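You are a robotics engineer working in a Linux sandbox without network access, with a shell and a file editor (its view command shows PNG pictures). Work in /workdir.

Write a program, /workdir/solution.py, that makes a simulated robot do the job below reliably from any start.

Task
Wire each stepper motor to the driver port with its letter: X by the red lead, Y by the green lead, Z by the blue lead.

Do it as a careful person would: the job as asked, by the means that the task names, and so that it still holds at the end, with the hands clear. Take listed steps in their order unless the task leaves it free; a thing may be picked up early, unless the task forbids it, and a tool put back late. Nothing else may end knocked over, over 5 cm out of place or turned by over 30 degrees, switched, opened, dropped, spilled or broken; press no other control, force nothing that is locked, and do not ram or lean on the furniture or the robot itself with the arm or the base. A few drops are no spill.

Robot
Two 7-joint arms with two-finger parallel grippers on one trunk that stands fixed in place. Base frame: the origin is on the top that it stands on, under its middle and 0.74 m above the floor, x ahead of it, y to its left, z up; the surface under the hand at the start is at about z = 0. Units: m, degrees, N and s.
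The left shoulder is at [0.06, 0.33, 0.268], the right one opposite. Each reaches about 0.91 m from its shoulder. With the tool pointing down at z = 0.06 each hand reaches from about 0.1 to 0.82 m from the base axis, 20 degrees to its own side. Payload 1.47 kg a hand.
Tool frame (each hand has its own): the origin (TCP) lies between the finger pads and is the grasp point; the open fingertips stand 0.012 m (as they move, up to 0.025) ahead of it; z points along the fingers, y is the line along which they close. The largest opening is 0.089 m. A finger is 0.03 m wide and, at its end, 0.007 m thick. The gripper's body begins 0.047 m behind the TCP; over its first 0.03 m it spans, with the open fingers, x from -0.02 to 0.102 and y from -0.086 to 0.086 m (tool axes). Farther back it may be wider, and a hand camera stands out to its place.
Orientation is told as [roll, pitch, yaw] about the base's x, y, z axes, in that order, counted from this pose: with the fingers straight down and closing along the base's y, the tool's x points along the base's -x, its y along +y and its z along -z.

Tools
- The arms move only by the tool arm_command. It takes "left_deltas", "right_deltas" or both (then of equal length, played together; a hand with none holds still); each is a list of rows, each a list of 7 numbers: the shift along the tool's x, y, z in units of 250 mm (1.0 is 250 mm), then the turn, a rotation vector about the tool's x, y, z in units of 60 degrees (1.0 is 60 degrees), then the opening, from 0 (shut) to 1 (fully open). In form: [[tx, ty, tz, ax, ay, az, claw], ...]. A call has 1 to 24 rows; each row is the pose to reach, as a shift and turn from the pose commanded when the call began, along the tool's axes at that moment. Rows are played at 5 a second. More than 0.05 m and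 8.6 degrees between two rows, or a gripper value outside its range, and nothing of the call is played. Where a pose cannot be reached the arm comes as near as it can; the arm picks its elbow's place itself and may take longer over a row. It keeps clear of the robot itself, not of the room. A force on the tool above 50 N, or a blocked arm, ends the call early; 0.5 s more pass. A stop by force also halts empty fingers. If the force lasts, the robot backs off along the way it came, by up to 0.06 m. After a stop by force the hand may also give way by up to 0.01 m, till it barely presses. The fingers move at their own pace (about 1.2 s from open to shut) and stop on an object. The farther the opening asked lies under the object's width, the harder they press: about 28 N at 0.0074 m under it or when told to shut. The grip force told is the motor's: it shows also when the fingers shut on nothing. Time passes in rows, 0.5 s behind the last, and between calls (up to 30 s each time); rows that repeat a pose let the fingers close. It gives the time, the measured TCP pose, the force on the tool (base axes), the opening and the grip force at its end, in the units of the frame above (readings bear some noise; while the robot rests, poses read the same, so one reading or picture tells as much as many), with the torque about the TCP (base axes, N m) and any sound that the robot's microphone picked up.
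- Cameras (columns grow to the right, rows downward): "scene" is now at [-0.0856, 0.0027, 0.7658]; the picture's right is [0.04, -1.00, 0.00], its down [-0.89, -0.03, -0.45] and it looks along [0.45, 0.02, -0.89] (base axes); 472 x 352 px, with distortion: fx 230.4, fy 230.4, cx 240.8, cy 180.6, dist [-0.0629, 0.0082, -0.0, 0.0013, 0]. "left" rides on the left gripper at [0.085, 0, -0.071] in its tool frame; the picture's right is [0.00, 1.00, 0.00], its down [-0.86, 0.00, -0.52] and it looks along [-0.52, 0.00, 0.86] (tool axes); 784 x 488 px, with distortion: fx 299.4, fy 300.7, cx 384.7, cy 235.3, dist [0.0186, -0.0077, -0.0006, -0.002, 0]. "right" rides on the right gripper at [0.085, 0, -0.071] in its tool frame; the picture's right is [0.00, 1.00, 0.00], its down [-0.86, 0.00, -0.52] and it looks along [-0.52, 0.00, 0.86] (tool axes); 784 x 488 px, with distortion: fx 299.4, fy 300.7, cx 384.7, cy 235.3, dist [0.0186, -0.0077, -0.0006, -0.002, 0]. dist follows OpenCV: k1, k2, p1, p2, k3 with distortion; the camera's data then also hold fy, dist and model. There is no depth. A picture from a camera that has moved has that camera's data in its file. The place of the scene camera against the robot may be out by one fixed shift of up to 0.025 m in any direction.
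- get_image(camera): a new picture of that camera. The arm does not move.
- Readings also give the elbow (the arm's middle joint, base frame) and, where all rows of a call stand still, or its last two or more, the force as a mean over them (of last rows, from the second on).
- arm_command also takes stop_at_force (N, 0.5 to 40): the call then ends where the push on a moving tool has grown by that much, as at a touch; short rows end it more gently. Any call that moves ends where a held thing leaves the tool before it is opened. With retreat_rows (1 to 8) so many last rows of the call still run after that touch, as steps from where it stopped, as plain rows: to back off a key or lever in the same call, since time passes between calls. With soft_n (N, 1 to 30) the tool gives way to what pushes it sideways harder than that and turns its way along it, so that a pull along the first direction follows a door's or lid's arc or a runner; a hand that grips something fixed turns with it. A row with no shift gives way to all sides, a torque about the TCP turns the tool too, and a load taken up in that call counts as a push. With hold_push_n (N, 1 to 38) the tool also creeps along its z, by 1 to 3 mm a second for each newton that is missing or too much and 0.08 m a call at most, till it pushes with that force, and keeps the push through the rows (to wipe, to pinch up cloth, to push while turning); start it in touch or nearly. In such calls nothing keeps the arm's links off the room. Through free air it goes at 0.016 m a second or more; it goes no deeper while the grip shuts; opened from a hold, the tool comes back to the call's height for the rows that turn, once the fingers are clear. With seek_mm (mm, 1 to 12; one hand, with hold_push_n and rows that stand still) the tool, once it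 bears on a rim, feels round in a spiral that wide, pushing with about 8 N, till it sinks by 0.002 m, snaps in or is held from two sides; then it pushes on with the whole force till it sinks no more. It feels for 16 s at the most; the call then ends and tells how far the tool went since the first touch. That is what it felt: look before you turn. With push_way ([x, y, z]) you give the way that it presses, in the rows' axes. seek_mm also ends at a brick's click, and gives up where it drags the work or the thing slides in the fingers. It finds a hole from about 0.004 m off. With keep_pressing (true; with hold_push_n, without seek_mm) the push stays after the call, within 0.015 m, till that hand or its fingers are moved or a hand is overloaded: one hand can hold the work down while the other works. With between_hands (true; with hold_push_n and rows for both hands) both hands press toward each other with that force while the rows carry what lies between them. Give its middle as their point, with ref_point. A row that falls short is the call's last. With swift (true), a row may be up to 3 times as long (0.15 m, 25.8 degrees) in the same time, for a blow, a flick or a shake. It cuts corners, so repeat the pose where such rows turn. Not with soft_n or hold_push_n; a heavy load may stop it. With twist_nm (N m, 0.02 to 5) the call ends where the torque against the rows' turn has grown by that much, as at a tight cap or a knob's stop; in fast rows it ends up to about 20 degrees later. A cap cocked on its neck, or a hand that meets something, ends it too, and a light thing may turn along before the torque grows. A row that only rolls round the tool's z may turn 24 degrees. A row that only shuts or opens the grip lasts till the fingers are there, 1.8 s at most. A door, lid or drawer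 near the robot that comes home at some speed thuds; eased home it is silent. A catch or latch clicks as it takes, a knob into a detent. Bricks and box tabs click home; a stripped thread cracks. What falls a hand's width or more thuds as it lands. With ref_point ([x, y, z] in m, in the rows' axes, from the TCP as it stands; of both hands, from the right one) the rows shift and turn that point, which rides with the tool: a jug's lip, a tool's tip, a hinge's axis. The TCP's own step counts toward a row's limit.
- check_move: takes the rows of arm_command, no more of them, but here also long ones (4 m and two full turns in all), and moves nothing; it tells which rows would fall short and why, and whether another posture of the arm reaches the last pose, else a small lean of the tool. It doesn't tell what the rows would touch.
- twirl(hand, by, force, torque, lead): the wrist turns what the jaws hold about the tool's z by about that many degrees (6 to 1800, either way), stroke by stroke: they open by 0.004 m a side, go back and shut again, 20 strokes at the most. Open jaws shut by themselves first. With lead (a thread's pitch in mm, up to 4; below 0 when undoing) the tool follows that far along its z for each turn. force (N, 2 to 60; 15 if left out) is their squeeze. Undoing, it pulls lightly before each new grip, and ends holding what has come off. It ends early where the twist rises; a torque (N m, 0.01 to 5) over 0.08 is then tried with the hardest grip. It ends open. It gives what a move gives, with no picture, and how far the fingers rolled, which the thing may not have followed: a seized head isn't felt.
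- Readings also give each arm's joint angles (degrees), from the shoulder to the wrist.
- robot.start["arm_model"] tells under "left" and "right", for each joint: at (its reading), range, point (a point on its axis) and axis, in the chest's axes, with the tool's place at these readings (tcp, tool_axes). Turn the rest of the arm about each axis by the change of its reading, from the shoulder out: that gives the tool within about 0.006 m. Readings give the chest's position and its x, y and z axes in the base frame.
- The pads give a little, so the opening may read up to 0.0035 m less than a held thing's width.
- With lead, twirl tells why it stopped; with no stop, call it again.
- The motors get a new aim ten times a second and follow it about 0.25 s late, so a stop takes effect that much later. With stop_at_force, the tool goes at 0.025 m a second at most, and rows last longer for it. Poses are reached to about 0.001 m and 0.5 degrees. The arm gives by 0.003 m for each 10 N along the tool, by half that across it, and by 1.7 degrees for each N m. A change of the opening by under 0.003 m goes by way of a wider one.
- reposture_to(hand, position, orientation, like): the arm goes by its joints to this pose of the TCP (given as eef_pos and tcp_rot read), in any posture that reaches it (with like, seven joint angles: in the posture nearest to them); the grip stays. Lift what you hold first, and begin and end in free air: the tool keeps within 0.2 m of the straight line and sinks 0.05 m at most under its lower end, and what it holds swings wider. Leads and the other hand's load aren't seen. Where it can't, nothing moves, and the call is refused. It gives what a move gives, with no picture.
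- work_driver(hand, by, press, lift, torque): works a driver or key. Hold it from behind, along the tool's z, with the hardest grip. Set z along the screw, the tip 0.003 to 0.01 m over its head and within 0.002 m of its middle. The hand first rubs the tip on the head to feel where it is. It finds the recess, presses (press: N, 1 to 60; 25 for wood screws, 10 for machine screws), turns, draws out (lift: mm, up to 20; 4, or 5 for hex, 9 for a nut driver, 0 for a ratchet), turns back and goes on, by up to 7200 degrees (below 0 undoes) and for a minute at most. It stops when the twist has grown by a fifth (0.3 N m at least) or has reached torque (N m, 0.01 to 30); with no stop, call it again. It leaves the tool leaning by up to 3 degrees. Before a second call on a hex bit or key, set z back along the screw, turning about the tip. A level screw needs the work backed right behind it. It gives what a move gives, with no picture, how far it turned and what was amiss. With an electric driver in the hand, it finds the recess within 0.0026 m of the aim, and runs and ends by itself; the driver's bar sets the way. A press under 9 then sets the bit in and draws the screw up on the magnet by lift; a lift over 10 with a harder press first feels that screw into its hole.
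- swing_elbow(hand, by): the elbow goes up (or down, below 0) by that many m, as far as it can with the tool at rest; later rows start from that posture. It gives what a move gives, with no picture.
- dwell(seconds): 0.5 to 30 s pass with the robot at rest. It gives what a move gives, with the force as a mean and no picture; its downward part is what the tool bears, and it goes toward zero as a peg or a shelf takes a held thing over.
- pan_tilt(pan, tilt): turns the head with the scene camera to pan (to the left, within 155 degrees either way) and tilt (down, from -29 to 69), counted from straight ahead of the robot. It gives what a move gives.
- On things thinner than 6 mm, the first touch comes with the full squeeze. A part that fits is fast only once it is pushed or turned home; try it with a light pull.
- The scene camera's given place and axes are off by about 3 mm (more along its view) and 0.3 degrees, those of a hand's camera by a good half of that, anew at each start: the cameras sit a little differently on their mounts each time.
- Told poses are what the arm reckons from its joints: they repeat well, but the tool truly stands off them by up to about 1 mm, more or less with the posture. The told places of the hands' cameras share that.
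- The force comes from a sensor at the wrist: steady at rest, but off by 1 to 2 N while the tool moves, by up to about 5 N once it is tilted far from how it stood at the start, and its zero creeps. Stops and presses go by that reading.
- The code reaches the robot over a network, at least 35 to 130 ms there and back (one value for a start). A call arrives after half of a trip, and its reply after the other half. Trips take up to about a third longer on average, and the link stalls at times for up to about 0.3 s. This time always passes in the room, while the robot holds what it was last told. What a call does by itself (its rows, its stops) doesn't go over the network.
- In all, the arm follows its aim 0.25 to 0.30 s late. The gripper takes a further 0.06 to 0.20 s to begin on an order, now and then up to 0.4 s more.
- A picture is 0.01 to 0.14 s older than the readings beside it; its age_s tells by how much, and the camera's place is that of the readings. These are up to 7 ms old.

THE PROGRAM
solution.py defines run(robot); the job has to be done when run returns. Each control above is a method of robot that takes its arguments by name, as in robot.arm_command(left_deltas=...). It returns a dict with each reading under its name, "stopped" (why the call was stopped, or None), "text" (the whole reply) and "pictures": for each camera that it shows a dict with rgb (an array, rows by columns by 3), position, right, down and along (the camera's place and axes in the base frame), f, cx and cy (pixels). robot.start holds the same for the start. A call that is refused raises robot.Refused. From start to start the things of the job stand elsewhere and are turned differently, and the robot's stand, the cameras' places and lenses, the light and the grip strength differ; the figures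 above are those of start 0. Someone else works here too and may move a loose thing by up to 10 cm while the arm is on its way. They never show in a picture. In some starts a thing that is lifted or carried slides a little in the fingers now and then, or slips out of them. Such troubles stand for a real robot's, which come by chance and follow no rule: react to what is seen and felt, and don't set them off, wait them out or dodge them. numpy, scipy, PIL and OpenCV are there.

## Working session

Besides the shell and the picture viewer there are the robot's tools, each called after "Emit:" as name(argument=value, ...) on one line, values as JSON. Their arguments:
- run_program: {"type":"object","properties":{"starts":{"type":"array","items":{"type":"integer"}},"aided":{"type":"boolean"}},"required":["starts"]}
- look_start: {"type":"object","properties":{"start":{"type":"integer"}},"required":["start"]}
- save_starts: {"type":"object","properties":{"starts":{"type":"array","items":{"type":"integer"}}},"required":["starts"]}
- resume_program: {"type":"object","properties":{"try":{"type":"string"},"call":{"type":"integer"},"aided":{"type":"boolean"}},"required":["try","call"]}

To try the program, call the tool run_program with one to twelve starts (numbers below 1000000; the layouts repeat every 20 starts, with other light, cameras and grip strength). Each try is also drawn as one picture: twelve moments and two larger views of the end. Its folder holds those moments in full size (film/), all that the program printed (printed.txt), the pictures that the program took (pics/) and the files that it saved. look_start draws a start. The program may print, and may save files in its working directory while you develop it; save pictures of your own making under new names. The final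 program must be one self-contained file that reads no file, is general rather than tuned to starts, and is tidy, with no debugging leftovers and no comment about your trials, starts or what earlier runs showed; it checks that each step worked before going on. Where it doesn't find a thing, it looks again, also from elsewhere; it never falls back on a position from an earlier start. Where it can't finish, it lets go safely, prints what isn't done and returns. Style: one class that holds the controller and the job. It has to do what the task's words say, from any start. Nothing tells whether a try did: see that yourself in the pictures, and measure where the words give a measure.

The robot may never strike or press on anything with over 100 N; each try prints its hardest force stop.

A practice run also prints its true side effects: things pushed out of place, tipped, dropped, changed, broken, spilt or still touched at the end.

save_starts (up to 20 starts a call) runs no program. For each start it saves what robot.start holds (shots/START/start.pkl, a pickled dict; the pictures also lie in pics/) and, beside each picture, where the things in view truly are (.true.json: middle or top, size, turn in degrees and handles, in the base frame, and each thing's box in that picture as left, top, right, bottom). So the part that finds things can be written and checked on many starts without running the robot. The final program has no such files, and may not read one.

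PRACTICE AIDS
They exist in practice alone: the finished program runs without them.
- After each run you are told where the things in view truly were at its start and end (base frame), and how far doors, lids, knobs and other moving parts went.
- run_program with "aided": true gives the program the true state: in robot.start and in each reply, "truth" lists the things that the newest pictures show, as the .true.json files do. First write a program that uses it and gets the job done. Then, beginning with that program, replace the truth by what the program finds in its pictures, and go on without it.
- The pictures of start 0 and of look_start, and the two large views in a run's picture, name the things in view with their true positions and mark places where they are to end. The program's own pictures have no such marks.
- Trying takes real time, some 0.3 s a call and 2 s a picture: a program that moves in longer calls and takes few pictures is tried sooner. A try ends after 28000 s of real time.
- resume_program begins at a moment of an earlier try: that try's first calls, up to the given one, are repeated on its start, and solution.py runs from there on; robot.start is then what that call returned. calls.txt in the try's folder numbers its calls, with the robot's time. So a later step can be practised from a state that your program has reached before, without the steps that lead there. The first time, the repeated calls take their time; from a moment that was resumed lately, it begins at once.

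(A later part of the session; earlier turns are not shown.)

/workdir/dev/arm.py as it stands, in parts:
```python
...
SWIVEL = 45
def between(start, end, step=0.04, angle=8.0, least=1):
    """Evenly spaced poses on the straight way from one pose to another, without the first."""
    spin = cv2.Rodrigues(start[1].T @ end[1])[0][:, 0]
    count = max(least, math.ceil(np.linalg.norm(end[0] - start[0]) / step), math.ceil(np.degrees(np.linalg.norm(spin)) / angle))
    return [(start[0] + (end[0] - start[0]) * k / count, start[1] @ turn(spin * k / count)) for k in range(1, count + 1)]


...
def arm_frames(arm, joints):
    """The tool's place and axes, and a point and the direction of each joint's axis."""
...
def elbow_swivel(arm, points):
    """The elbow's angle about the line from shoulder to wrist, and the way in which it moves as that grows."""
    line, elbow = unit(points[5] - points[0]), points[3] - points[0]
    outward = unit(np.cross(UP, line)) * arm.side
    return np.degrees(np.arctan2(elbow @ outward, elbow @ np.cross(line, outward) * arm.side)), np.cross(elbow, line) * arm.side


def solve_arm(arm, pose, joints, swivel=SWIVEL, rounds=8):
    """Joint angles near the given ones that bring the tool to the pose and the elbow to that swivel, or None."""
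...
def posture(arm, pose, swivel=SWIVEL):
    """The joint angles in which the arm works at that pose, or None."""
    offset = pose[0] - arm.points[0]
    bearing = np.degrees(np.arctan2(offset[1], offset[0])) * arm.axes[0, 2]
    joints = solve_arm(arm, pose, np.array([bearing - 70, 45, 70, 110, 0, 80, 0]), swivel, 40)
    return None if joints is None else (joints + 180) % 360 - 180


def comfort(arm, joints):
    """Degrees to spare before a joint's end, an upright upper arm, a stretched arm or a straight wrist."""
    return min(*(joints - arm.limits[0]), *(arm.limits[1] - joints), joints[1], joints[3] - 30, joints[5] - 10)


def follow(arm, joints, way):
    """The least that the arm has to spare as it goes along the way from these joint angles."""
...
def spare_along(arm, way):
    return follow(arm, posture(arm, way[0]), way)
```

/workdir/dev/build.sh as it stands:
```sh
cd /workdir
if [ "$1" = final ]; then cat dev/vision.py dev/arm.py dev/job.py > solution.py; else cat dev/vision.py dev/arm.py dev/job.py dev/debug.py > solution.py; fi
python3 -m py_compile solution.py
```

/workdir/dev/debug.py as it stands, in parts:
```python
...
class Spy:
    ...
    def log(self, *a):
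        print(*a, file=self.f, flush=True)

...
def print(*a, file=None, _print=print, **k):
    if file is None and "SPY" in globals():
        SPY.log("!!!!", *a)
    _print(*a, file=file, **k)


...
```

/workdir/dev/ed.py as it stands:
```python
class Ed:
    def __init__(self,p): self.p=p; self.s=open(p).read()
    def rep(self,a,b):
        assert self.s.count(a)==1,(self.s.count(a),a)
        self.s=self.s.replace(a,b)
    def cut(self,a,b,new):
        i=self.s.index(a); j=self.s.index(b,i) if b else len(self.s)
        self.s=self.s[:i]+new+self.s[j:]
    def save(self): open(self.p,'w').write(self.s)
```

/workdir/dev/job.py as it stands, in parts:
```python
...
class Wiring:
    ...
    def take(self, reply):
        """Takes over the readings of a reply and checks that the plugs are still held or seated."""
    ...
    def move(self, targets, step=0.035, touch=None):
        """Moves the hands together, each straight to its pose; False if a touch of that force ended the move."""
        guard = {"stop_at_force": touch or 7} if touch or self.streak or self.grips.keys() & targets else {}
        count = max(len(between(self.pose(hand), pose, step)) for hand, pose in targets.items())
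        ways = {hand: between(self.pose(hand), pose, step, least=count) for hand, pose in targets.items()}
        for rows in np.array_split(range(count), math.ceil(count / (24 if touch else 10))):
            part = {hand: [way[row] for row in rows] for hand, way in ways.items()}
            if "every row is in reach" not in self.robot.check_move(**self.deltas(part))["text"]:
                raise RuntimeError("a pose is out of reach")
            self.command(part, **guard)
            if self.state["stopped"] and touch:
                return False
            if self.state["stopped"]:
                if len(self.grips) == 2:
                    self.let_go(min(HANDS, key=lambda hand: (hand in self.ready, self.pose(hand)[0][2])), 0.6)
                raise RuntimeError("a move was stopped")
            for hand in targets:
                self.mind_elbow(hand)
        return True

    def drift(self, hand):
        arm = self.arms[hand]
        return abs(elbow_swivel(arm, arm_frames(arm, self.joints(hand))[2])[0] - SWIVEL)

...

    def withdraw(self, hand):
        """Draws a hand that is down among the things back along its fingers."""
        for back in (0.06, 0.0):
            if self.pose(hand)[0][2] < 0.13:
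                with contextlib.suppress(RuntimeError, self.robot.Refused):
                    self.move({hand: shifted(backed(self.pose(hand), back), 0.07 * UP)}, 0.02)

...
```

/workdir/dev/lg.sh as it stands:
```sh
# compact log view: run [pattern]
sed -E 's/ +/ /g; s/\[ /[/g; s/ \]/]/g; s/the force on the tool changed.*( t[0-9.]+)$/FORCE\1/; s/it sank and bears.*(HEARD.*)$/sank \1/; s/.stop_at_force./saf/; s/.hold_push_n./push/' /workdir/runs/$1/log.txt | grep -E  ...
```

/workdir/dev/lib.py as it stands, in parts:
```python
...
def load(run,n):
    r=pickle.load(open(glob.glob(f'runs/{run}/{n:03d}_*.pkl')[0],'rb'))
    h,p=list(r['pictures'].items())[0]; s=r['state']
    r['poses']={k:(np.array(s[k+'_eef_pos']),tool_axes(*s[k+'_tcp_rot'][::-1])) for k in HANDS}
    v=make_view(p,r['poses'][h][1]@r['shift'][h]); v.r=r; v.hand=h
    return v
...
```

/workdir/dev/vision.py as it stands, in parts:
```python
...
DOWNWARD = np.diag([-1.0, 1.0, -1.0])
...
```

```bash
cd /workdir; sh dev/lg.sh 023_start115 . 200 | awk '/^STEP 172/,/^STEP 231/' | grep -v stands | head -50; sh dev/lg.sh 023_start112 'hang |!!!!|lookout|pick ' 170 | sed -n 8,40p
```

```text
STEP 172 Z grips ready seated ('Z', 'motor') ('Z', 'driver')
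174 survey>travel r [410.3 -100.4 310.3] [0 33 -10] F[-1.8 1.3 0.6] g26.1 j[-40 37 86 91 -9 103 -119] s45 t266.4
176 survey>travel l [409.5 199.5 309.9] [0 33 10] F[-0.8 -0.2 0.3] g26.1 j[-60 29 90 98 -6 106 -134] s36 t268.1
177 survey PIC 22 right
178 survey PIC 23 left
 find_row YZX [214.5 90.3 38.5] yaw 1.4 s0.94
 find_row YZX [215. 89.4 38.5] yaw 1.2 s0.92
 find_row XYZE [327.5 49.5 34.5] yaw -6.6 s0.94
 find_row XYZE [326.9 50.1 34.5] yaw -6.9 s0.93
 find_plugs [336.8 -106.5 5.7] a[-26.6 -96.2 6.9] w[96.4 -26.5 2.4] m0.029 | [286.3 -92.3 6.3] a[-27.1 -95.9 8.4] w[95.7 -27.8 -8.6] m0.030
180 pick>travel r [392.4 -290.5 348.] [-2 20 -32] F[-0.7 1.3 0.7] g26.1 j[-94 39 119 108 -16 104 -115] s49 t272.8
182 pick>travel r [380. -450.5 380.7] [0 10 -50] F[-0.2 0.9 1.] g26.1 j[-114 48 127 106 -29 108 -114] s63 t274.6
183 pick>travel>mind_elbow swing_elbow r [380.3 -449.7 380.7] [0 10 -50] F[-0.5 0.8 1.1] g26.1 j[-126 38 128 107 -21 103 -123] s47 t275.6
185 pick>travel l [339.2 -95.3 306.8] [0 0 75] F[-0.5 0.6 0.2] g32.0 j[-71 -9 123 97 8 77 -54] s-10 t278.3
186 pick>travel>mind_elbow swing_elbow l [340.3 -95. 307.3] [0 0 75] F[0.1 0.2 0.1] g32.0 j[-54 -36 88 94 35 87 -74] s-44 t279.7
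188 pick l [434.5 -90.7 147.6] [0 0 74] F[-0.1 0.3 0.2] g32.0 j[-77 -47 108 98 47 71 -86] s-46 t281.9
189 pick>mind_elbow swing_elbow l [434.5 -90.6 147.9] [0 0 75] F[-0.1 0.5 0.] g32.0 j[-77 -47 108 98 47 71 -86] s-46 t282.8
190 pick PIC 24 left
192 pick l [308.2 -55.3 148.] [0 0 75] F[0. 0.7 -0.3] g32.0 j[-42 -40 90 123 45 64 -81] s-43 t284.5
193 pick>mind_elbow swing_elbow l [309.4 -55.9 147.5] [0 0 75] F[-0.3 0.4 0.] g32.0 j[-43 -43 89 123 48 66 -83] s-46 t285.5
194 pick PIC 25 left
196 pick l [340. -94.9 78.] [0 0 75] F[0.2 0.5 0.3] g32.0 j[-60 -49 106 114 55 62 -85] s-47 t286.8
197 pick>mind_elbow swing_elbow l [339.6 -95.9 78.3] [0 0 75] F[-0.1 0.4 -0.1] g32.0 j[-60 -47 108 114 53 60 -84] s-45 t287.7
198 pick PIC 26 left
 find_plugs [335.1 -106.5 6.] a[-27. -96.2 -3.3] w[96.3 -27. -2.7] m0.022
200 pick l [338.3 -94.9 45.6] [0 0 74] F[0.1 0.1 0.1] g32.0 j[-63 -49 112 115 56 57 -86] s-45 t289.9
202 pick l [338.3 -95.3 27.5] [0 0 74] F[-0.1 0.2 0.2] g32.0 j[-64 -51 114 115 58 55 -87] s-45 {saf: 6} t291.6
203 pick>close_on>set_fingers l [338.3 -95.1 28.9] [0 0 74] F[0. 0.4 0.5] g15.2 j[-64 -51 114 115 58 55 -87] s-45 t293.2
205 pick l [338.9 -95.4 200.3] [0 0 74] F[-0.2 0.4 -0.3] g15.2 j[-54 -38 95 108 41 72 -77] s-42 {saf: 7} t300.7
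206 pick>mind_elbow swing_elbow l [339.1 -95.3 200.1] [0 0 74] F[-0.3 0.5 0.] g15.2 j[-53 -42 93 108 44 74 -79] s-46 t301.6
208 pick l [339.4 -96. 348.1] [0 0 74] F[0. 0.4 0.] g14.9 j[-57 -35 86 87 35 94 -73] s-47 {saf: 7} t308.1
209 pick>mind_elbow swing_elbow l [339.5 -95.9 348.] [0 0 74] F[-0.1 0.4 -0.2] g14.9 j[-57 -35 86 87 35 94 -73] s-47 t309.0
STEP 209 Y grips left ready seated ('Z', 'motor') ('Z', 'driver')
211 catch>hang>travel r [380.3 -449.9 380.5] [0 10 -50] F[-0.1 1. 1.] g32.0 j[-126 38 128 107 -21 103 -123] s48 t310.4
212 catch>hang>travel reposture_to REFUSED it found no way there; nothing moved
213 catch>hang>travel reposture_to REFUSED it found no way there; nothing moved
214 catch>hang>travel reposture_to REFUSED it found no way there; nothing moved
216 catch>hang>travel l [381.6 21. 573.1] [0 45 80] F[-0.5 0.4 -1.3] g14.9 j[-36 -16 42 84 58 104 -78] s-21 {saf: 7} t321.5
217 catch>hang>travel>mind_elbow swing_elbow l [380.9 20.7 573.] [0 45 80] F[-0.3 0.1 -1.2] g14.9 j[-67 -30 52 82 76 119 -84] s-48 t322.8
219 catch>hang l [393.6 24.1 573.] [0 45 130] F[0. 0.9 -1.3] g15.2 j[-63 -60 33 100 80 104 -50] s-95 {saf: 7} t324.9
220 catch>hang>mind_elbow swing_elbow l [394. 25. 572.7] [0 45 130] F[-0.1 0.9 -1.4] g15.2 j[-25 -40 33 103 51 75 -39] s-50 t326.4
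222 catch>travel r [460.6 -180.6 279.] [0 65 -50] F[-1.3 1.7 1.2] g32.0 j[-60 43 74 100 17 93 -112] s44 t329.0
223 catch dwell t332.5
225 catch r [506.9 -41.2 230.6] [0 65 -49] F[-1.3 2. 1.2] g32.0 j[-34 54 66 89 14 80 -107] s49 t334.4
226 catch PIC 27 right
 true [([0.365, 0.053, 0.167], 44.0, 29)]
 held left true-believed(tool mm) [-0. 0.1 -0.5] tilt 135 believed 46.9
228 catch r [412.9 -118.6 230.1] [-1 65 -51] F[-1.5 1.7 1.1] g32.0 j[-60 41 76 116 19 79 -115] s42 t336.2
229 catch PIC 28 right
 true [([0.365, 0.053, 0.167], 44.0, 29)]
33 pick l [446. 281.6 28.3] [0 0 158] F[0.2 -0.3 0.3] g32.4 j[-74 47 78 140 -65 52 31] s46 {saf: 6} t38.9
36 pick l [447.5 282.3 200.7] [0 0 159] F[-0.1 0. -0.3] g14.8 j[-91 46 112 132 -44 75 22] s50 {saf: 7} t48.2
38 pick l [451.4 283.6 348.1] [0 0 160] F[0. 0. -0.3] g14.8 j[-90 43 123 111 -34 94 18] s53 {saf: 7} t54.9
47 catch>hang l [394.4 23.3 571.9] [0 45 130] F[-0.6 -0.3 0.2] g14.8 j[-101 33 155 106 -17 58 5] s28 {saf: 7} t75.9
80 let_hang r [397.2 -75.9 285.7] [-8 24 -74] F[0.4 0.4 -0.3] g15.1 j[-89 19 120 120 9 71 -77] s20 | l [397.1 108.1 460.1] [20 15 -151] F[0. -0.1 0.] g15.1 j[-108 34 157 
84 let_hang r [399.3 -166.5 372.] [0 -13 -90] F[-0.4 0.4 -0.4] g15.1 j[-84 23 131 105 -26 100 -41] s26 | l [399.9 182.7 376.3] [0 -10 -90] F[0. -0.2 -0.1] g15.1 j[-102 35
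86 let_hang l [399.4 226.5 377.] [0 -10 -90] F[-0.1 -0.3 -0.3] g15.1 j[-105 40 137 117 -18 88 128] s44 {push: 5} t133.9
88 let_hang l [399.4 183.4 376.9] [0 -10 -90] F[-0.1 0.1 -0.1] g15.1 j[-101 35 137 115 -15 86 130] s38 {saf: 7} t136.4
90 let_hang r [398.7 -119.2 490.5] [0 10 -80] F[0.2 -0.1 -0.7] g14.8 j[-58 37 124 84 -26 107 -40] s59 | l [395.2 43.2 206.8] [0 -53 -110] F[-0.4 -0.3 -0.3] g14.8 j[-69 53
97 catch>hang r [329.9 -100. 490.3] [0 10 -130] F[0.1 0.2 -0.3] g15.1 j[-88 31 149 98 -17 98 8] s34 {saf: 7} t155.5
189 pick l [532.9 95. 148.5] [0 0 94] F[0. -0.1 0.2] g32.0 j[-36 46 78 107 -48 70 -27] s47 t299.3
190 pick PIC 24 left
192 pick l [402.8 86.4 146.7] [0 0 94] F[0.2 0.2 0.] g32.0 j[-54 41 97 131 -46 64 -15] s44 t301.2
193 pick PIC 25 left
195 pick l [444.4 58.4 78.3] [0 0 94] F[0.1 0.2 0.2] g32.0 j[-34 44 76 123 -53 58 -13] s44 t302.9
196 pick PIC 26 left
198 pick l [441.5 59.4 46.2] [0 0 93] F[0.1 0.2 0.3] g32.0 j[-32 46 71 124 -57 54 -12] s44 t305.4
200 pick l [442.6 59. 28.3] [0 0 93] F[0.2 0.2 0.2] g32.0 j[-30 47 68 124 -59 53 -11] s44 {saf: 6} t307.2
203 pick l [443.1 57.8 199.8] [0 0 93] F[0.2 0.2 -0.2] g15.1 j[-44 39 94 117 -41 71 -20] s43 {saf: 7} t316.5
205 pick l [444.7 58.8 348.6] [0 0 94] F[0.2 0. -0.3] g14.8 j[-44 33 103 96 -32 91 -25] s44 {saf: 7} t323.2
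212 catch>hang l [396.2 21.5 571.7] [0 45 130] F[-0.3 -0.3 -0.1] g15.1 j[-104 31 157 106 -14 57 3] s25 {saf: 7} t338.8
!!!! Setback: the hanging plug would not sit in the fingers.
250 catch>hang l [401.7 30.8 572.4] [0 45 165] F[0.1 -0.2 0.] g15.1 j[7 -30 28 103 -2 61 23] s-28 {saf: 7} t382.8
!!!! Setback: the plug hangs too far askew.
264 catch>hang l [386.7 16.9 571.4] [0 45 100] F[0. -0.3 -0.5] g15.1 j[27 -20 0 97 35 75 -53] s-0 {saf: 7} t416.3
!!!! Setback: the plug hangs too far askew.
278 catch>hang l [396.3 21.9 571.7] [0 45 130] F[0. -0.1 0.] g14.8 j[72 -31 -21 106 -12 57 2] s23 {saf: 7} t445.6
!!!! Setback: the plug hangs too far askew.
292 catch>hang l [401.4 31.1 572.] [0 45 165] F[-0.2 0.2 0.1] g15.1 j[82 -26 -18 100 -41 73 49] s17 {saf: 7} t475.0
!!!! Setback: the plug hangs too far askew.
339 pick l [501.6 183.3 149.2] [0 0 -94] F[0.2 0.1 0.4] g32.0 j[-58 29 83 123 -34 58 130] s31 {saf: 7} t608.7
341 pick PIC 42 left
343 pick l [373.3 191.6 150.2] [0 0 -94] F[0.3 0.1 0.1] g32.0 j[-85 46 114 145 -45 66 146] s46 {saf: 7} t615.9
```

```bash
cd /workdir; cat > dev/t31.py <<'EOF'
import re,glob,sys,collections,numpy as np
S=collections.defaultdict(list)
for d in sorted(sum((glob.glob(f'runs/{a}_*') for a in sys.argv[1:]),[])):
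    last={}
    for l in open(d+'/log.txt'):
        l=re.sub(r' +',' ',l).replace('[ ','[')
        m=re.match(r'(\d+) (\S+) (swing_elbow|reposture_to)?',l)
        if not m: continue
        if 'REFUSED' in l: print(d[5:],l[:110].strip())
        for h,j,s in re.findall(r'([lr]) \[[^\]]*\] \[[^\]]*\] F\[[^\]]*\] g[\d.]+ j\[([^\]]*)\] s(-?\d+)',l):
            j=[int(x) for x in j.split()]; s=int(s)
            if h in last and last[h][0]>20 and last[h][1]>0: S[m[2]+(' '+m[3] if m[3] else '')].append((s-last[h][0],s,j[1]))
            last[h]=(s,j[1])
for k,v in S.items():
    v=np.array(v); print(f'{k:55s} n{len(v):4d} drop {v[:,0].min():4d} rise {v[:,0].max():4d} min s {v[:,1].min():4d} j2 {v[:,2].min():4d}  n(s<15) {(v[:,1]<15).sum()}')
EOF
python3 dev/t31.py 021 022 023; sh dev/lg.sh 023_start112 . 170 | awk '/^STEP 20[5-9]/,/^STEP 262/' | grep -E ' l \[' | head -20; python3 -c "
import pickle;s=pickle.load(open('shots/0/start.pkl','rb'));print(s['arm_model']['left']['range'])"
```

```text
023_start101 247 catch>hang>travel reposture_to REFUSED it found no way there; nothing moved
023_start101 248 catch>hang>travel reposture_to REFUSED it found no way there; nothing moved
023_start101 249 catch>hang>travel reposture_to REFUSED it found no way there; nothing moved
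023_start113 210 catch>hang>travel reposture_to REFUSED it found no way there; nothing moved
023_start115 212 catch>hang>travel reposture_to REFUSED it found no way there; nothing moved
023_start115 213 catch>hang>travel reposture_to REFUSED it found no way there; nothing moved
023_start115 214 catch>hang>travel reposture_to REFUSED it found no way there; nothing moved
survey>travel                                           n 118 drop  -71 rise    4 min s  -27 j2  -25  n(s<15) 3
pick>travel                                             n 139 drop  -62 rise   23 min s  -17 j2  -14  n(s<15) 7
pick>travel>mind_elbow swing_elbow                      n  66 drop  -21 rise   23 min s   42 j2   33  n(s<15) 0
pick                                                    n 300 drop  -23 rise   19 min s   23 j2   22  n(s<15) 0
pick>close_on>set_fingers                               n  43 drop   -1 rise    1 min s   31 j2   31  n(s<15) 0
catch>hang>travel                                       n 138 drop  -42 rise   48 min s   10 j2   13  n(s<15) 6
catch>hang>travel>mind_elbow swing_elbow                n  64 drop  -44 rise   22 min s   34 j2   27  n(s<15) 0
catch>hang                                              n 130 drop  -28 rise   58 min s   17 j2   23  n(s<15) 0
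catch>hang>mind_elbow swing_elbow                       n  89 drop  -52 rise   22 min s   39 j2   28  n(s<15) 0
catch>travel                                            n 148 drop  -15 rise   30 min s   29 j2   23  n(s<15) 0
catch                                                   n1237 drop  -26 rise   64 min s   16 j2   20  n(s<15) 0
catch>present                                           n 109 drop  -76 rise   55 min s  -36 j2  -27  n(s<15) 3
catch>present>mind_elbow swing_elbow                    n  49 drop  -54 rise   22 min s   39 j2   28  n(s<15) 0
catch>mind_elbow swing_elbow                            n 136 drop  -67 rise   23 min s   40 j2   27  n(s<15) 0
catch>close_on>set_fingers                              n 101 drop    0 rise    1 min s   39 j2   39  n(s<15) 0
let_hang                                                n 440 drop  -67 rise   25 min s  -27 j2  -24  n(s<15) 6
let_hang>mind_elbow swing_elbow                         n 240 drop  -24 rise   25 min s   30 j2   29  n(s<15) 0
pick>mind_elbow swing_elbow                             n  64 drop  -17 rise   22 min s   40 j2   37  n(s<15) 0
let_hang>open_and_back_off>let_go>set_fingers           n  48 drop    0 rise    1 min s   44 j2   41  n(s<15) 0
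let_hang>open_and_back_off                              n  48 drop    0 rise    4 min s   44 j2   42  n(s<15) 0
catch>travel reposture_to                               n  39 drop  -14 rise    1 min s   45 j2   44  n(s<15) 0
insert>approach                                         n 196 drop  -19 rise    8 min s   16 j2   17  n(s<15) 0
insert>approach>mind_elbow swing_elbow                  n  16 drop  -13 rise   12 min s   43 j2   43  n(s<15) 0
insert                                                  n 123 drop   -6 rise   10 min s   41 j2   46  n(s<15) 0
insert>push_home                                        n 159 drop    0 rise    1 min s   45 j2   51  n(s<15) 0
insert>open_and_back_off>let_go>set_fingers             n  75 drop   -1 rise    1 min s   45 j2   53  n(s<15) 0
insert>open_and_back_off                                n  75 drop   -1 rise    1 min s   45 j2   54  n(s<15) 0
insert>lay_slack                                        n  65 drop  -14 rise   12 min s   28 j2   27  n(s<15) 0
insert>lay_slack>mind_elbow swing_elbow                 n  18 drop  -14 rise   16 min s   42 j2   38  n(s<15) 0
survey>travel>mind_elbow swing_elbow                    n  17 drop    7 rise   23 min s   42 j2   35  n(s<15) 0
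pick>travel reposture_to                                n  23 drop   -4 rise    6 min s   40 j2   32  n(s<15) 0
catch>travel>mind_elbow swing_elbow                     n  20 drop  -36 rise   16 min s   43 j2   35  n(s<15) 0
insert>push_home>press                                  n  83 drop   -1 rise    1 min s   45 j2   53  n(s<15) 0
unplug>travel                                           n   6 drop   -5 rise   15 min s   40 j2   37  n(s<15) 0
unplug>approach                                         n  10 drop  -17 rise   10 min s   35 j2   35  n(s<15) 0
unplug                                                  n  19 drop   -7 rise    7 min s   46 j2   48  n(s<15) 0
unplug>close_on>set_fingers                             n   5 drop    0 rise    0 min s   48 j2   58  n(s<15) 0
let_hang>let_go>set_fingers                             n   1 drop    0 rise    0 min s   36 j2   32  n(s<15) 0
catch>hang>travel reposture_to                          n   3 drop    0 rise   16 min s   27 j2   30  n(s<15) 0
catch>let_go>set_fingers                                n   1 drop    0 rise    0 min s   48 j2   47  n(s<15) 0
tidy>put_down>travel                                    n   5 drop  -19 rise   22 min s   18 j2   17  n(s<15) 0
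tidy>put_down                                           n  15 drop  -55 rise   24 min s  -24 j2  -22  n(s<15) 2
tidy>put_down>let_go>set_fingers                        n   1 drop    0 rise    0 min s   47 j2   47  n(s<15) 0
tidy>withdraw                                           n   6 drop    0 rise    9 min s   48 j2   48  n(s<15) 0
unplug>approach>mind_elbow swing_elbow                  n   1 drop  -12 rise  -12 min s   45 j2   54  n(s<15) 0
unplug>close_on>open_and_back_off>let_go>set_fingers    n   2 drop    0 rise    0 min s   48 j2   59  n(s<15) 0
unplug>close_on>open_and_back_off                       n   2 drop    0 rise    0 min s   48 j2   60  n(s<15) 0
let_hang>open_and_back_off>mind_elbow swing_elbow       n   6 drop  -11 rise  -10 min s   45 j2   42  n(s<15) 0
tidy>put_down>travel>mind_elbow swing_elbow             n   1 drop  -20 rise  -20 min s   47 j2   37  n(s<15) 0
insert>mind_elbow swing_elbow                           n  11 drop  -14 rise   -9 min s   44 j2   50  n(s<15) 0
survey>travel reposture_to                              n   1 drop   -8 rise   -8 min s   46 j2   37  n(s<15) 0
catch>open_and_back_off>let_go>set_fingers              n   2 drop    0 rise    0 min s   44 j2   47  n(s<15) 0
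catch>open_and_back_off                                 n   2 drop    0 rise    0 min s   44 j2   46  n(s<15) 0
insert>retreat                                          n  33 drop  -14 rise   -4 min s   33 j2   35  n(s<15) 0
tidy>put_down>mind_elbow swing_elbow                    n   9 drop  -21 rise   19 min s   43 j2   35  n(s<15) 0
insert>retreat>mind_elbow swing_elbow                   n   3 drop    8 rise   13 min s   43 j2   44  n(s<15) 0
tidy>let_go>set_fingers                                 n   2 drop    0 rise    0 min s   23 j2   20  n(s<15) 0
209 catch>hang>travel l [381.2 16.4 571.8] [0 45 80] F[-0.3 -0.3 -0.8] g14.8 j[-51 50 129 88 -19 81 -29] s78 {saf: 7} t335.1
210 catch>hang>travel>mind_elbow swing_elbow l [381.5 16.8 571.4] [0 45 80] F[-0.3 -0.2 -0.5] g14.8 j[-70 33 126 89 4 78 -46] s50 t336.4
212 catch>hang l [396.2 21.5 571.7] [0 45 130] F[-0.3 -0.3 -0.1] g15.1 j[-104 31 157 106 -14 57 3] s25 {saf: 7} t338.8
213 catch>hang>mind_elbow swing_elbow l [395.7 21.5 571.7] [0 45 130] F[-0.1 -0.3 -0.2] g15.1 j[-84 37 147 105 -30 62 13] s42 t340.1
226 catch>present l [404.4 43.9 572.4] [0 45 175] F[0.1 -0.2 0.5] g15.1 j[-94 24 160 97 -46 81 58] s16 {saf: 7} t356.4
227 catch>present>mind_elbow swing_elbow l [404.5 43.9 571.5] [0 45 175] F[0.1 0.2 0.2] g15.1 j[-60 32 144 96 -63 95 66] s40 t357.9
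229 catch>present l [414.4 66.4 571.7] [0 45 -140] F[0.5 0.3 0.3] g15.1 j[-66 -3 125 69 -44 109 83] s-5 {saf: 7} t359.9
230 catch>present>mind_elbow swing_elbow l [413.8 65.5 571.3] [0 45 -140] F[0.2 -0.1 0.5] g15.1 j[-45 -22 79 72 -20 99 69] s-38 t361.6
250 catch>hang l [401.7 30.8 572.4] [0 45 165] F[0.1 -0.2 0.] g15.1 j[7 -30 28 103 -2 61 23] s-28 {saf: 7} t382.8
251 catch>hang>mind_elbow swing_elbow l [401.7 31.4 572.9] [0 45 165] F[0. -0.1 0.1] g15.1 j[-5 -34 35 103 7 62 16] s-39 t384.0
[[-175.0, 175.0], [-116.0, 118.0], [-175.0, 175.0], [-3.0, 181.0], [-175.0, 175.0], [-95.0, 178.0], [-175.0, 175.0]]
```

```bash
cd /workdir; cat > /tmp/e.py <<'EOF'
exec(open('dev/ed.py').read())
e=Ed('dev/job.py')
e.rep('''        for rows in np.array_split(range(count), math.ceil(count / (24 if touch else 10))):
''','''        legs = max(len(between(self.pose(hand), pose, 0.16, 30.0, math.ceil(count / 24))) for hand, pose in targets.items())
        for rows in np.array_split(range(count), legs):
''')
e.cut('    def drift(self, hand):','    def withdraw','''    def swivel(self, hand):
        return elbow_swivel(self.arms[hand], arm_frames(self.arms[hand], self.joints(hand))[2])[0]

    def reposture(self, hand, pose, joints):
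        """Goes by the joints to the pose, in about that posture; False if there is no way."""
        angles = Rotation.from_matrix(pose[1] @ DOWNWARD).as_euler("xyz", degrees=True)
        try:
            self.take(self.robot.reposture_to(hand=hand, position=pose[0].tolist(), orientation=angles.tolist(),
                                              like=joints.tolist()))
        except self.robot.Refused:
            return False
        return True

    def mind_elbow(self, hand):
        """Brings an elbow that has drifted back to its place, while the hand is in free air."""
        arm, pose = self.arms[hand], self.pose(hand)
        if pose[0][2] < 0.07 or abs(self.swivel(hand) - SWIVEL) < 10:
            return
        for swivel in np.arange(self.swivel(hand), 5, 20) + 20:
            joints = solve_arm(arm, pose, self.joints(hand), swivel, 20)
            if joints is None or not self.reposture(hand, pose, joints):
                return
        if (goal := solve_arm(arm, pose, self.joints(hand), rounds=20)) is not None:
            rise = arm_frames(arm, goal)[2][3, 2] - arm_frames(arm, self.joints(hand))[2][3, 2]
            with contextlib.suppress(self.robot.Refused):
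                self.take(self.robot.swing_elbow(hand=hand, by=float(rise)))

    def spare(self, hand, way):
        return follow(self.arms[hand], self.joints(hand), [self.pose(hand)] + way)

    def travel(self, hand, way):
        """Brings the hand to the way's first pose, in a posture that can follow the rest."""
        arm = self.arms[hand]
        if self.joints(hand)[1] < 0 or self.swivel(hand) < 15 or self.spare(hand, way) < min(8, spare_along(arm, way) - 2):
            for swivel in (SWIVEL, SWIVEL - 15, SWIVEL + 15):
                if (joints := posture(arm, way[0], swivel)) is not None and self.reposture(hand, way[0], joints):
                    break
        self.move({hand: way[0]})

''')
e.save()
e=Ed('dev/arm.py')
e.rep("joints[1], joints[3] - 30","abs(joints[1]), joints[3] - 30")
e.save()
EOF
python3 /tmp/e.py; sh dev/build.sh; sh dev/lg.sh 023_start105 . 200 | awk '/^STEP 4[89]/,/^STEP 53/' | tail -42; sh dev/lg.sh 023_start115 . 200 | tail -42
```

```text
!!!! Setback: the plug did not snap home.
511 tidy>withdraw r [357. -12.2 215.1] [0 65 -7] F[0. -0.1 -0.4] g14.8 j[-16 58 67 86 2 105 -116] s52 {saf: 7} t804.4
STEP 511 X grips right ready right seated ('Z', 'motor') ('Z', 'driver') ('Y', 'motor') ('Y', 'driver') ('X', 'motor')
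513 insert>approach r [381.3 47.5 149.8] [1 50 -24] F[0. -0.1 -0.3] g14.8 j[-17 51 64 99 1 74 -111] s46 | l [380.9 297.4 150.3] [0 50 40] F[0.2 0.1 -0.4] g26.1 j[-79 43 78 120 -7 87 -127] s44 {saf: 7}
514 insert>approach PIC 64 right
 held right true-believed(tool mm) [0.2 -0.1 1.] tilt 14 believed 14.9
515 insert>approach PIC 65 left
 held right true-believed(tool mm) [0.2 -0.1 1.] tilt 14 believed 14.9
 find_row YZX [218.4 81.6 38.5] yaw 1.3 s0.87
 find_row ZXY [215.2 206. 38.5] yaw 1.3 s0.76
 find_row XYZE [326.4 54.1 34.5] yaw -6.3 s0.86
 find_row XYZE [326. 55.1 34.5] yaw -6.3 s0.96
 held_plug_shift 0.2
517 insert r [303.1 -5.7 119.5] [-1 65 -7] F[-0.1 0. -0.2] g14.8 j[-17 59 63 102 0 89 -121] s51 {saf: 7} t814.6
518 insert PIC 66 right
 held right true-believed(tool mm) [-0.5 0.2 0.9] tilt 0 believed 0.4
 held_plug_shift 0.1
 find_label [0.6 -0.7 0.] s0.90 X0.87 Y0.70 Z0.68 E0.69
520 insert>push_home r [323.4 1.7 85.] [0 65 -6] F[-0.4 0. -0.1] g14.8 j[-13 65 59 95 -3 90 -123] s52 {saf: 8} t817.1
522 insert>push_home r [323.2 2. 75.6] [0 65 -6] F[-0.3 -0.5 0.6] g14.8 j[-12 66 58 95 -4 89 -123] s52 {saf: 5} stopped in row 8 (right hand): FORCE t819.6
523 insert>push_home>press r [304. -6.6 74.8] [0 65 -6] F[0.1 -0.3 -0.4] g14.8 j[-15 64 59 101 -3 86 -123] s51 {push: 3} t823.0
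524 insert>push_home>press r [304.8 -6.3 62.4] [0 65 -6] F[0.9 -3.9 12.8] g14.8 j[-14 65 58 100 -4 86 -124] s52 {push: 16} HEARD snap t825.3
525 insert>open_and_back_off>let_go>set_fingers r [304.8 -6.3 62.3] [0 65 -6] F[0.2 -0.2 0.] g26.1 j[-14 65 58 100 -4 86 -124] s52 t827.2
527 insert>open_and_back_off r [348.8 -11.8 77.8] [0 65 -6] F[0.2 0. -0.4] g26.1 j[-12 66 57 89 -4 94 -124] s51 {saf: 7} t830.0
529 insert>retreat r [380.5 47.9 181.2] [0 50 -25] F[0.2 -0.2 -0.2] g26.1 j[-18 48 66 98 3 77 -109] s44 {saf: 5} t835.7
STEP 529 X grips ready seated ('Z', 'motor') ('Z', 'driver') ('Y', 'motor') ('Y', 'driver') ('X', 'motor') ('X', 'driver')
531 survey>travel r [439.5 -160.6 308.8] [0 33 -10] F[0.1 -0.1 0.1] g26.1 j[-43 31 77 89 -6 106 -131] s36 t838.1
533 survey>travel l [440.4 261.2 308.5] [0 33 10] F[0.1 0.4 0.] g26.1 j[-59 37 88 91 -15 112 -136] s45 t840.7
534 survey PIC 67 right
535 survey PIC 68 left
 find_row YZX [218.2 81.6 38.5] yaw 1.3 s0.91
 find_row YZX [217.8 79.8 38.5] yaw 1.3 s0.96
 find_row XYZE [325.6 53.2 34.5] yaw -6.3 s0.95
 find_row XYZE [325.4 53.7 34.5] yaw -6.3 s0.96
 stands Z motor [1.0, 1.0]
 stands Z driver [1.0, 1.0]
 stands Y motor [1.0, 0.23]
 stands Y driver [1.0, 1.0]
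 stands X motor [1.0, 1.0]
 stands X driver [1.0, 1.0]
!!!! All three motors are wired.
cpu 42.517480488
554 insert l [307.4 30.4 132.1] [0 65 -6] F[-0.7 -0.3 -0.1] g3.6 j[-13 61 63 94 -6 102 -125] s52 {saf: 15} t914.7
!!!! Setback: the plug did not snap home.
STEP 554 Y grips left ready seated ('Z', 'motor') ('Z', 'driver') ('Y', 'motor')
556 unplug>travel r [419.7 -99.8 250.4] [0 50 -45] F[-1.5 1.6 1.3] g26.1 j[-57 37 83 111 10 79 -108] s40 {saf: 7} t921.1
558 unplug>approach r [383.1 -56.1 149.6] [0 50 -25] F[-1.9 2.2 1.] g26.1 j[-36 48 70 110 -1 78 -116] s46 | l [381.7 193.5 149.2] [0 50 40] F[-0.9 -0.6 -0.7] g3.6 j[-66 35 74 124 5 77 -126] s35 {saf: 
559 unplug>approach PIC 67 right
 held left true-believed(tool mm) [-19.6 -3. 3.] tilt 5 believed 14.8
560 unplug>approach PIC 68 left
 held left true-believed(tool mm) [-19.6 -3. 3.] tilt 5 believed 14.8
 find_row YZX [214.7 90.8 38.5] yaw 1.6 s0.96
 find_row YZX [214.1 88.5 38.5] yaw 1.1 s0.87
 find_row XYZE [328.5 49.4 34.5] yaw -6.6 s0.97
 find_row XYZE [326.4 49.8 34.5] yaw -6.9 s0.85
562 unplug r [249.7 -35.6 86.1] [0 65 1] F[-2.6 2.5 0.7] g26.1 j[-20 61 64 112 -7 86 -123] s53 {saf: 7} t936.5
563 unplug PIC 69 right
 held left true-believed(tool mm) [-19.6 -2.9 3.] tilt 4 believed 14.7
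 find_label [1. -0.4 0.] s0.97 X0.73 Y0.96 Z0.70
565 unplug r [209.9 -36.7 67.8] [1 65 2] F[-2.7 2.7 0.9] g26.1 j[-21 61 64 120 -7 79 -123] s53 {saf: 6} t939.0
566 unplug>close_on>set_fingers r [209.9 -36.5 68.] [1 65 2] F[-2.7 3.8 1.7] g15.2 j[-21 61 64 120 -7 79 -123] s53 t940.6
568 unplug r [209.3 -37.8 88.] [0 65 1] F[-2.4 2.7 0.8] g15.2 j[-22 60 66 120 -6 81 -122] s53 {saf: 25} HEARD pop t943.3
570 unplug r [209.5 -36.2 122.2] [0 65 2] F[-2.4 2.9 0.7] g15.2 j[-25 57 71 120 -3 84 -121] s53 {saf: 7} t945.3
572 unplug r [384. -58.9 151.3] [0 50 -25] F[-2. 2.2 0.8] g14.9 j[-37 48 71 110 -2 78 -115] s46 {saf: 7} t953.2
STEP 572 Y grips left right ready right seated ('Z', 'motor') ('Z', 'driver')
574 let_hang r [389.5 -100.7 237.3] [-10 26 -54] F[-1.3 1.7 1.] g0.0 j[-69 20 99 119 4 76 -97] s23 | l [389. 182.2 234.6] [8 26 62] F[-0.5 0.3 -0.3] g3.6 j[-102 23 119 128 4 74 -99] s24 {saf: 7} stopp
!!!! Setback: a plug slipped out of the fingers.
575 tidy>let_go>set_fingers r [389.4 -100.8 237.2] [-10 26 -54] F[-1.2 1.8 1.] g32.0 j[-69 20 99 119 4 76 -97] s23 t959.5
577 tidy>put_down r [384.5 -290.7 316.] [-4 17 -52] F[-0.6 1.5 1.] g32.0 j[-105 41 124 119 -16 94 -99] s47 {saf: 7} t968.4
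579 tidy>put_down r [380.1 -450.1 379.8] [0 10 -50] F[-0.4 1.1 1.2] g32.0 j[-113 49 126 106 -29 109 -113] s65 {saf: 7} t975.9
580 tidy>put_down>mind_elbow swing_elbow r [380.2 -449.8 379.6] [0 10 -50] F[-0.6 0.8 1.2] g32.0 j[-129 36 129 107 -19 102 -125] s44 t977.0
582 tidy>put_down l [419.4 -69.3 408.1] [0 0 90] F[-0.2 0.1 -0.3] g3.6 j[-100 -20 136 66 14 98 -50] s-18 {saf: 7} t989.9
583 tidy>put_down>mind_elbow swing_elbow l [419.6 -68.9 407.7] [0 0 90] F[0. 0. -0.1] g3.6 j[-86 -30 106 65 30 103 -59] s-39 t991.2
585 tidy>put_down l [417.8 70.9 223.3] [0 0 90] F[-0.4 -0.1 -0.1] g3.6 j[-45 -21 74 122 23 66 -72] s-24 {saf: 7} t1001.1
586 tidy>put_down>mind_elbow swing_elbow l [418.2 71. 223.4] [0 0 90] F[0. -0.2 -0.1] g3.6 j[-56 -40 76 120 40 75 -85] s-46 t1002.3
588 tidy>put_down l [418.8 210.8 37.9] [0 0 90] F[-0.3 -0.2 0.5] g3.3 j[-78 -35 100 143 54 43 -111] s-35 {saf: 7} t1012.2
589 tidy>put_down>let_go>set_fingers l [418.8 210.8 37.9] [0 0 90] F[0.1 0. 0.1] g44.6 j[-78 -35 100 143 54 43 -111] s-35 t1013.8
591 tidy>withdraw l [418.5 211. 167.9] [0 0 90] F[0. 0. -0.2] g43.9 j[-57 -39 68 138 40 65 -104] s-41 {saf: 7} t1019.6
592 tidy>withdraw>mind_elbow swing_elbow l [418.6 211.1 167.8] [0 0 90] F[-0.3 0. -0.4] g43.9 j[-59 -42 69 138 43 67 -106] s-44 t1020.6
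!!!! Not done: the red lead is not in the motor's X port.
!!!! Not done: the red lead is not in the driver's X port.
!!!! Not done: the green lead is not in the motor's Y port.
!!!! Not done: the green lead is not in the driver's Y port.
cpu 37.423138647
```

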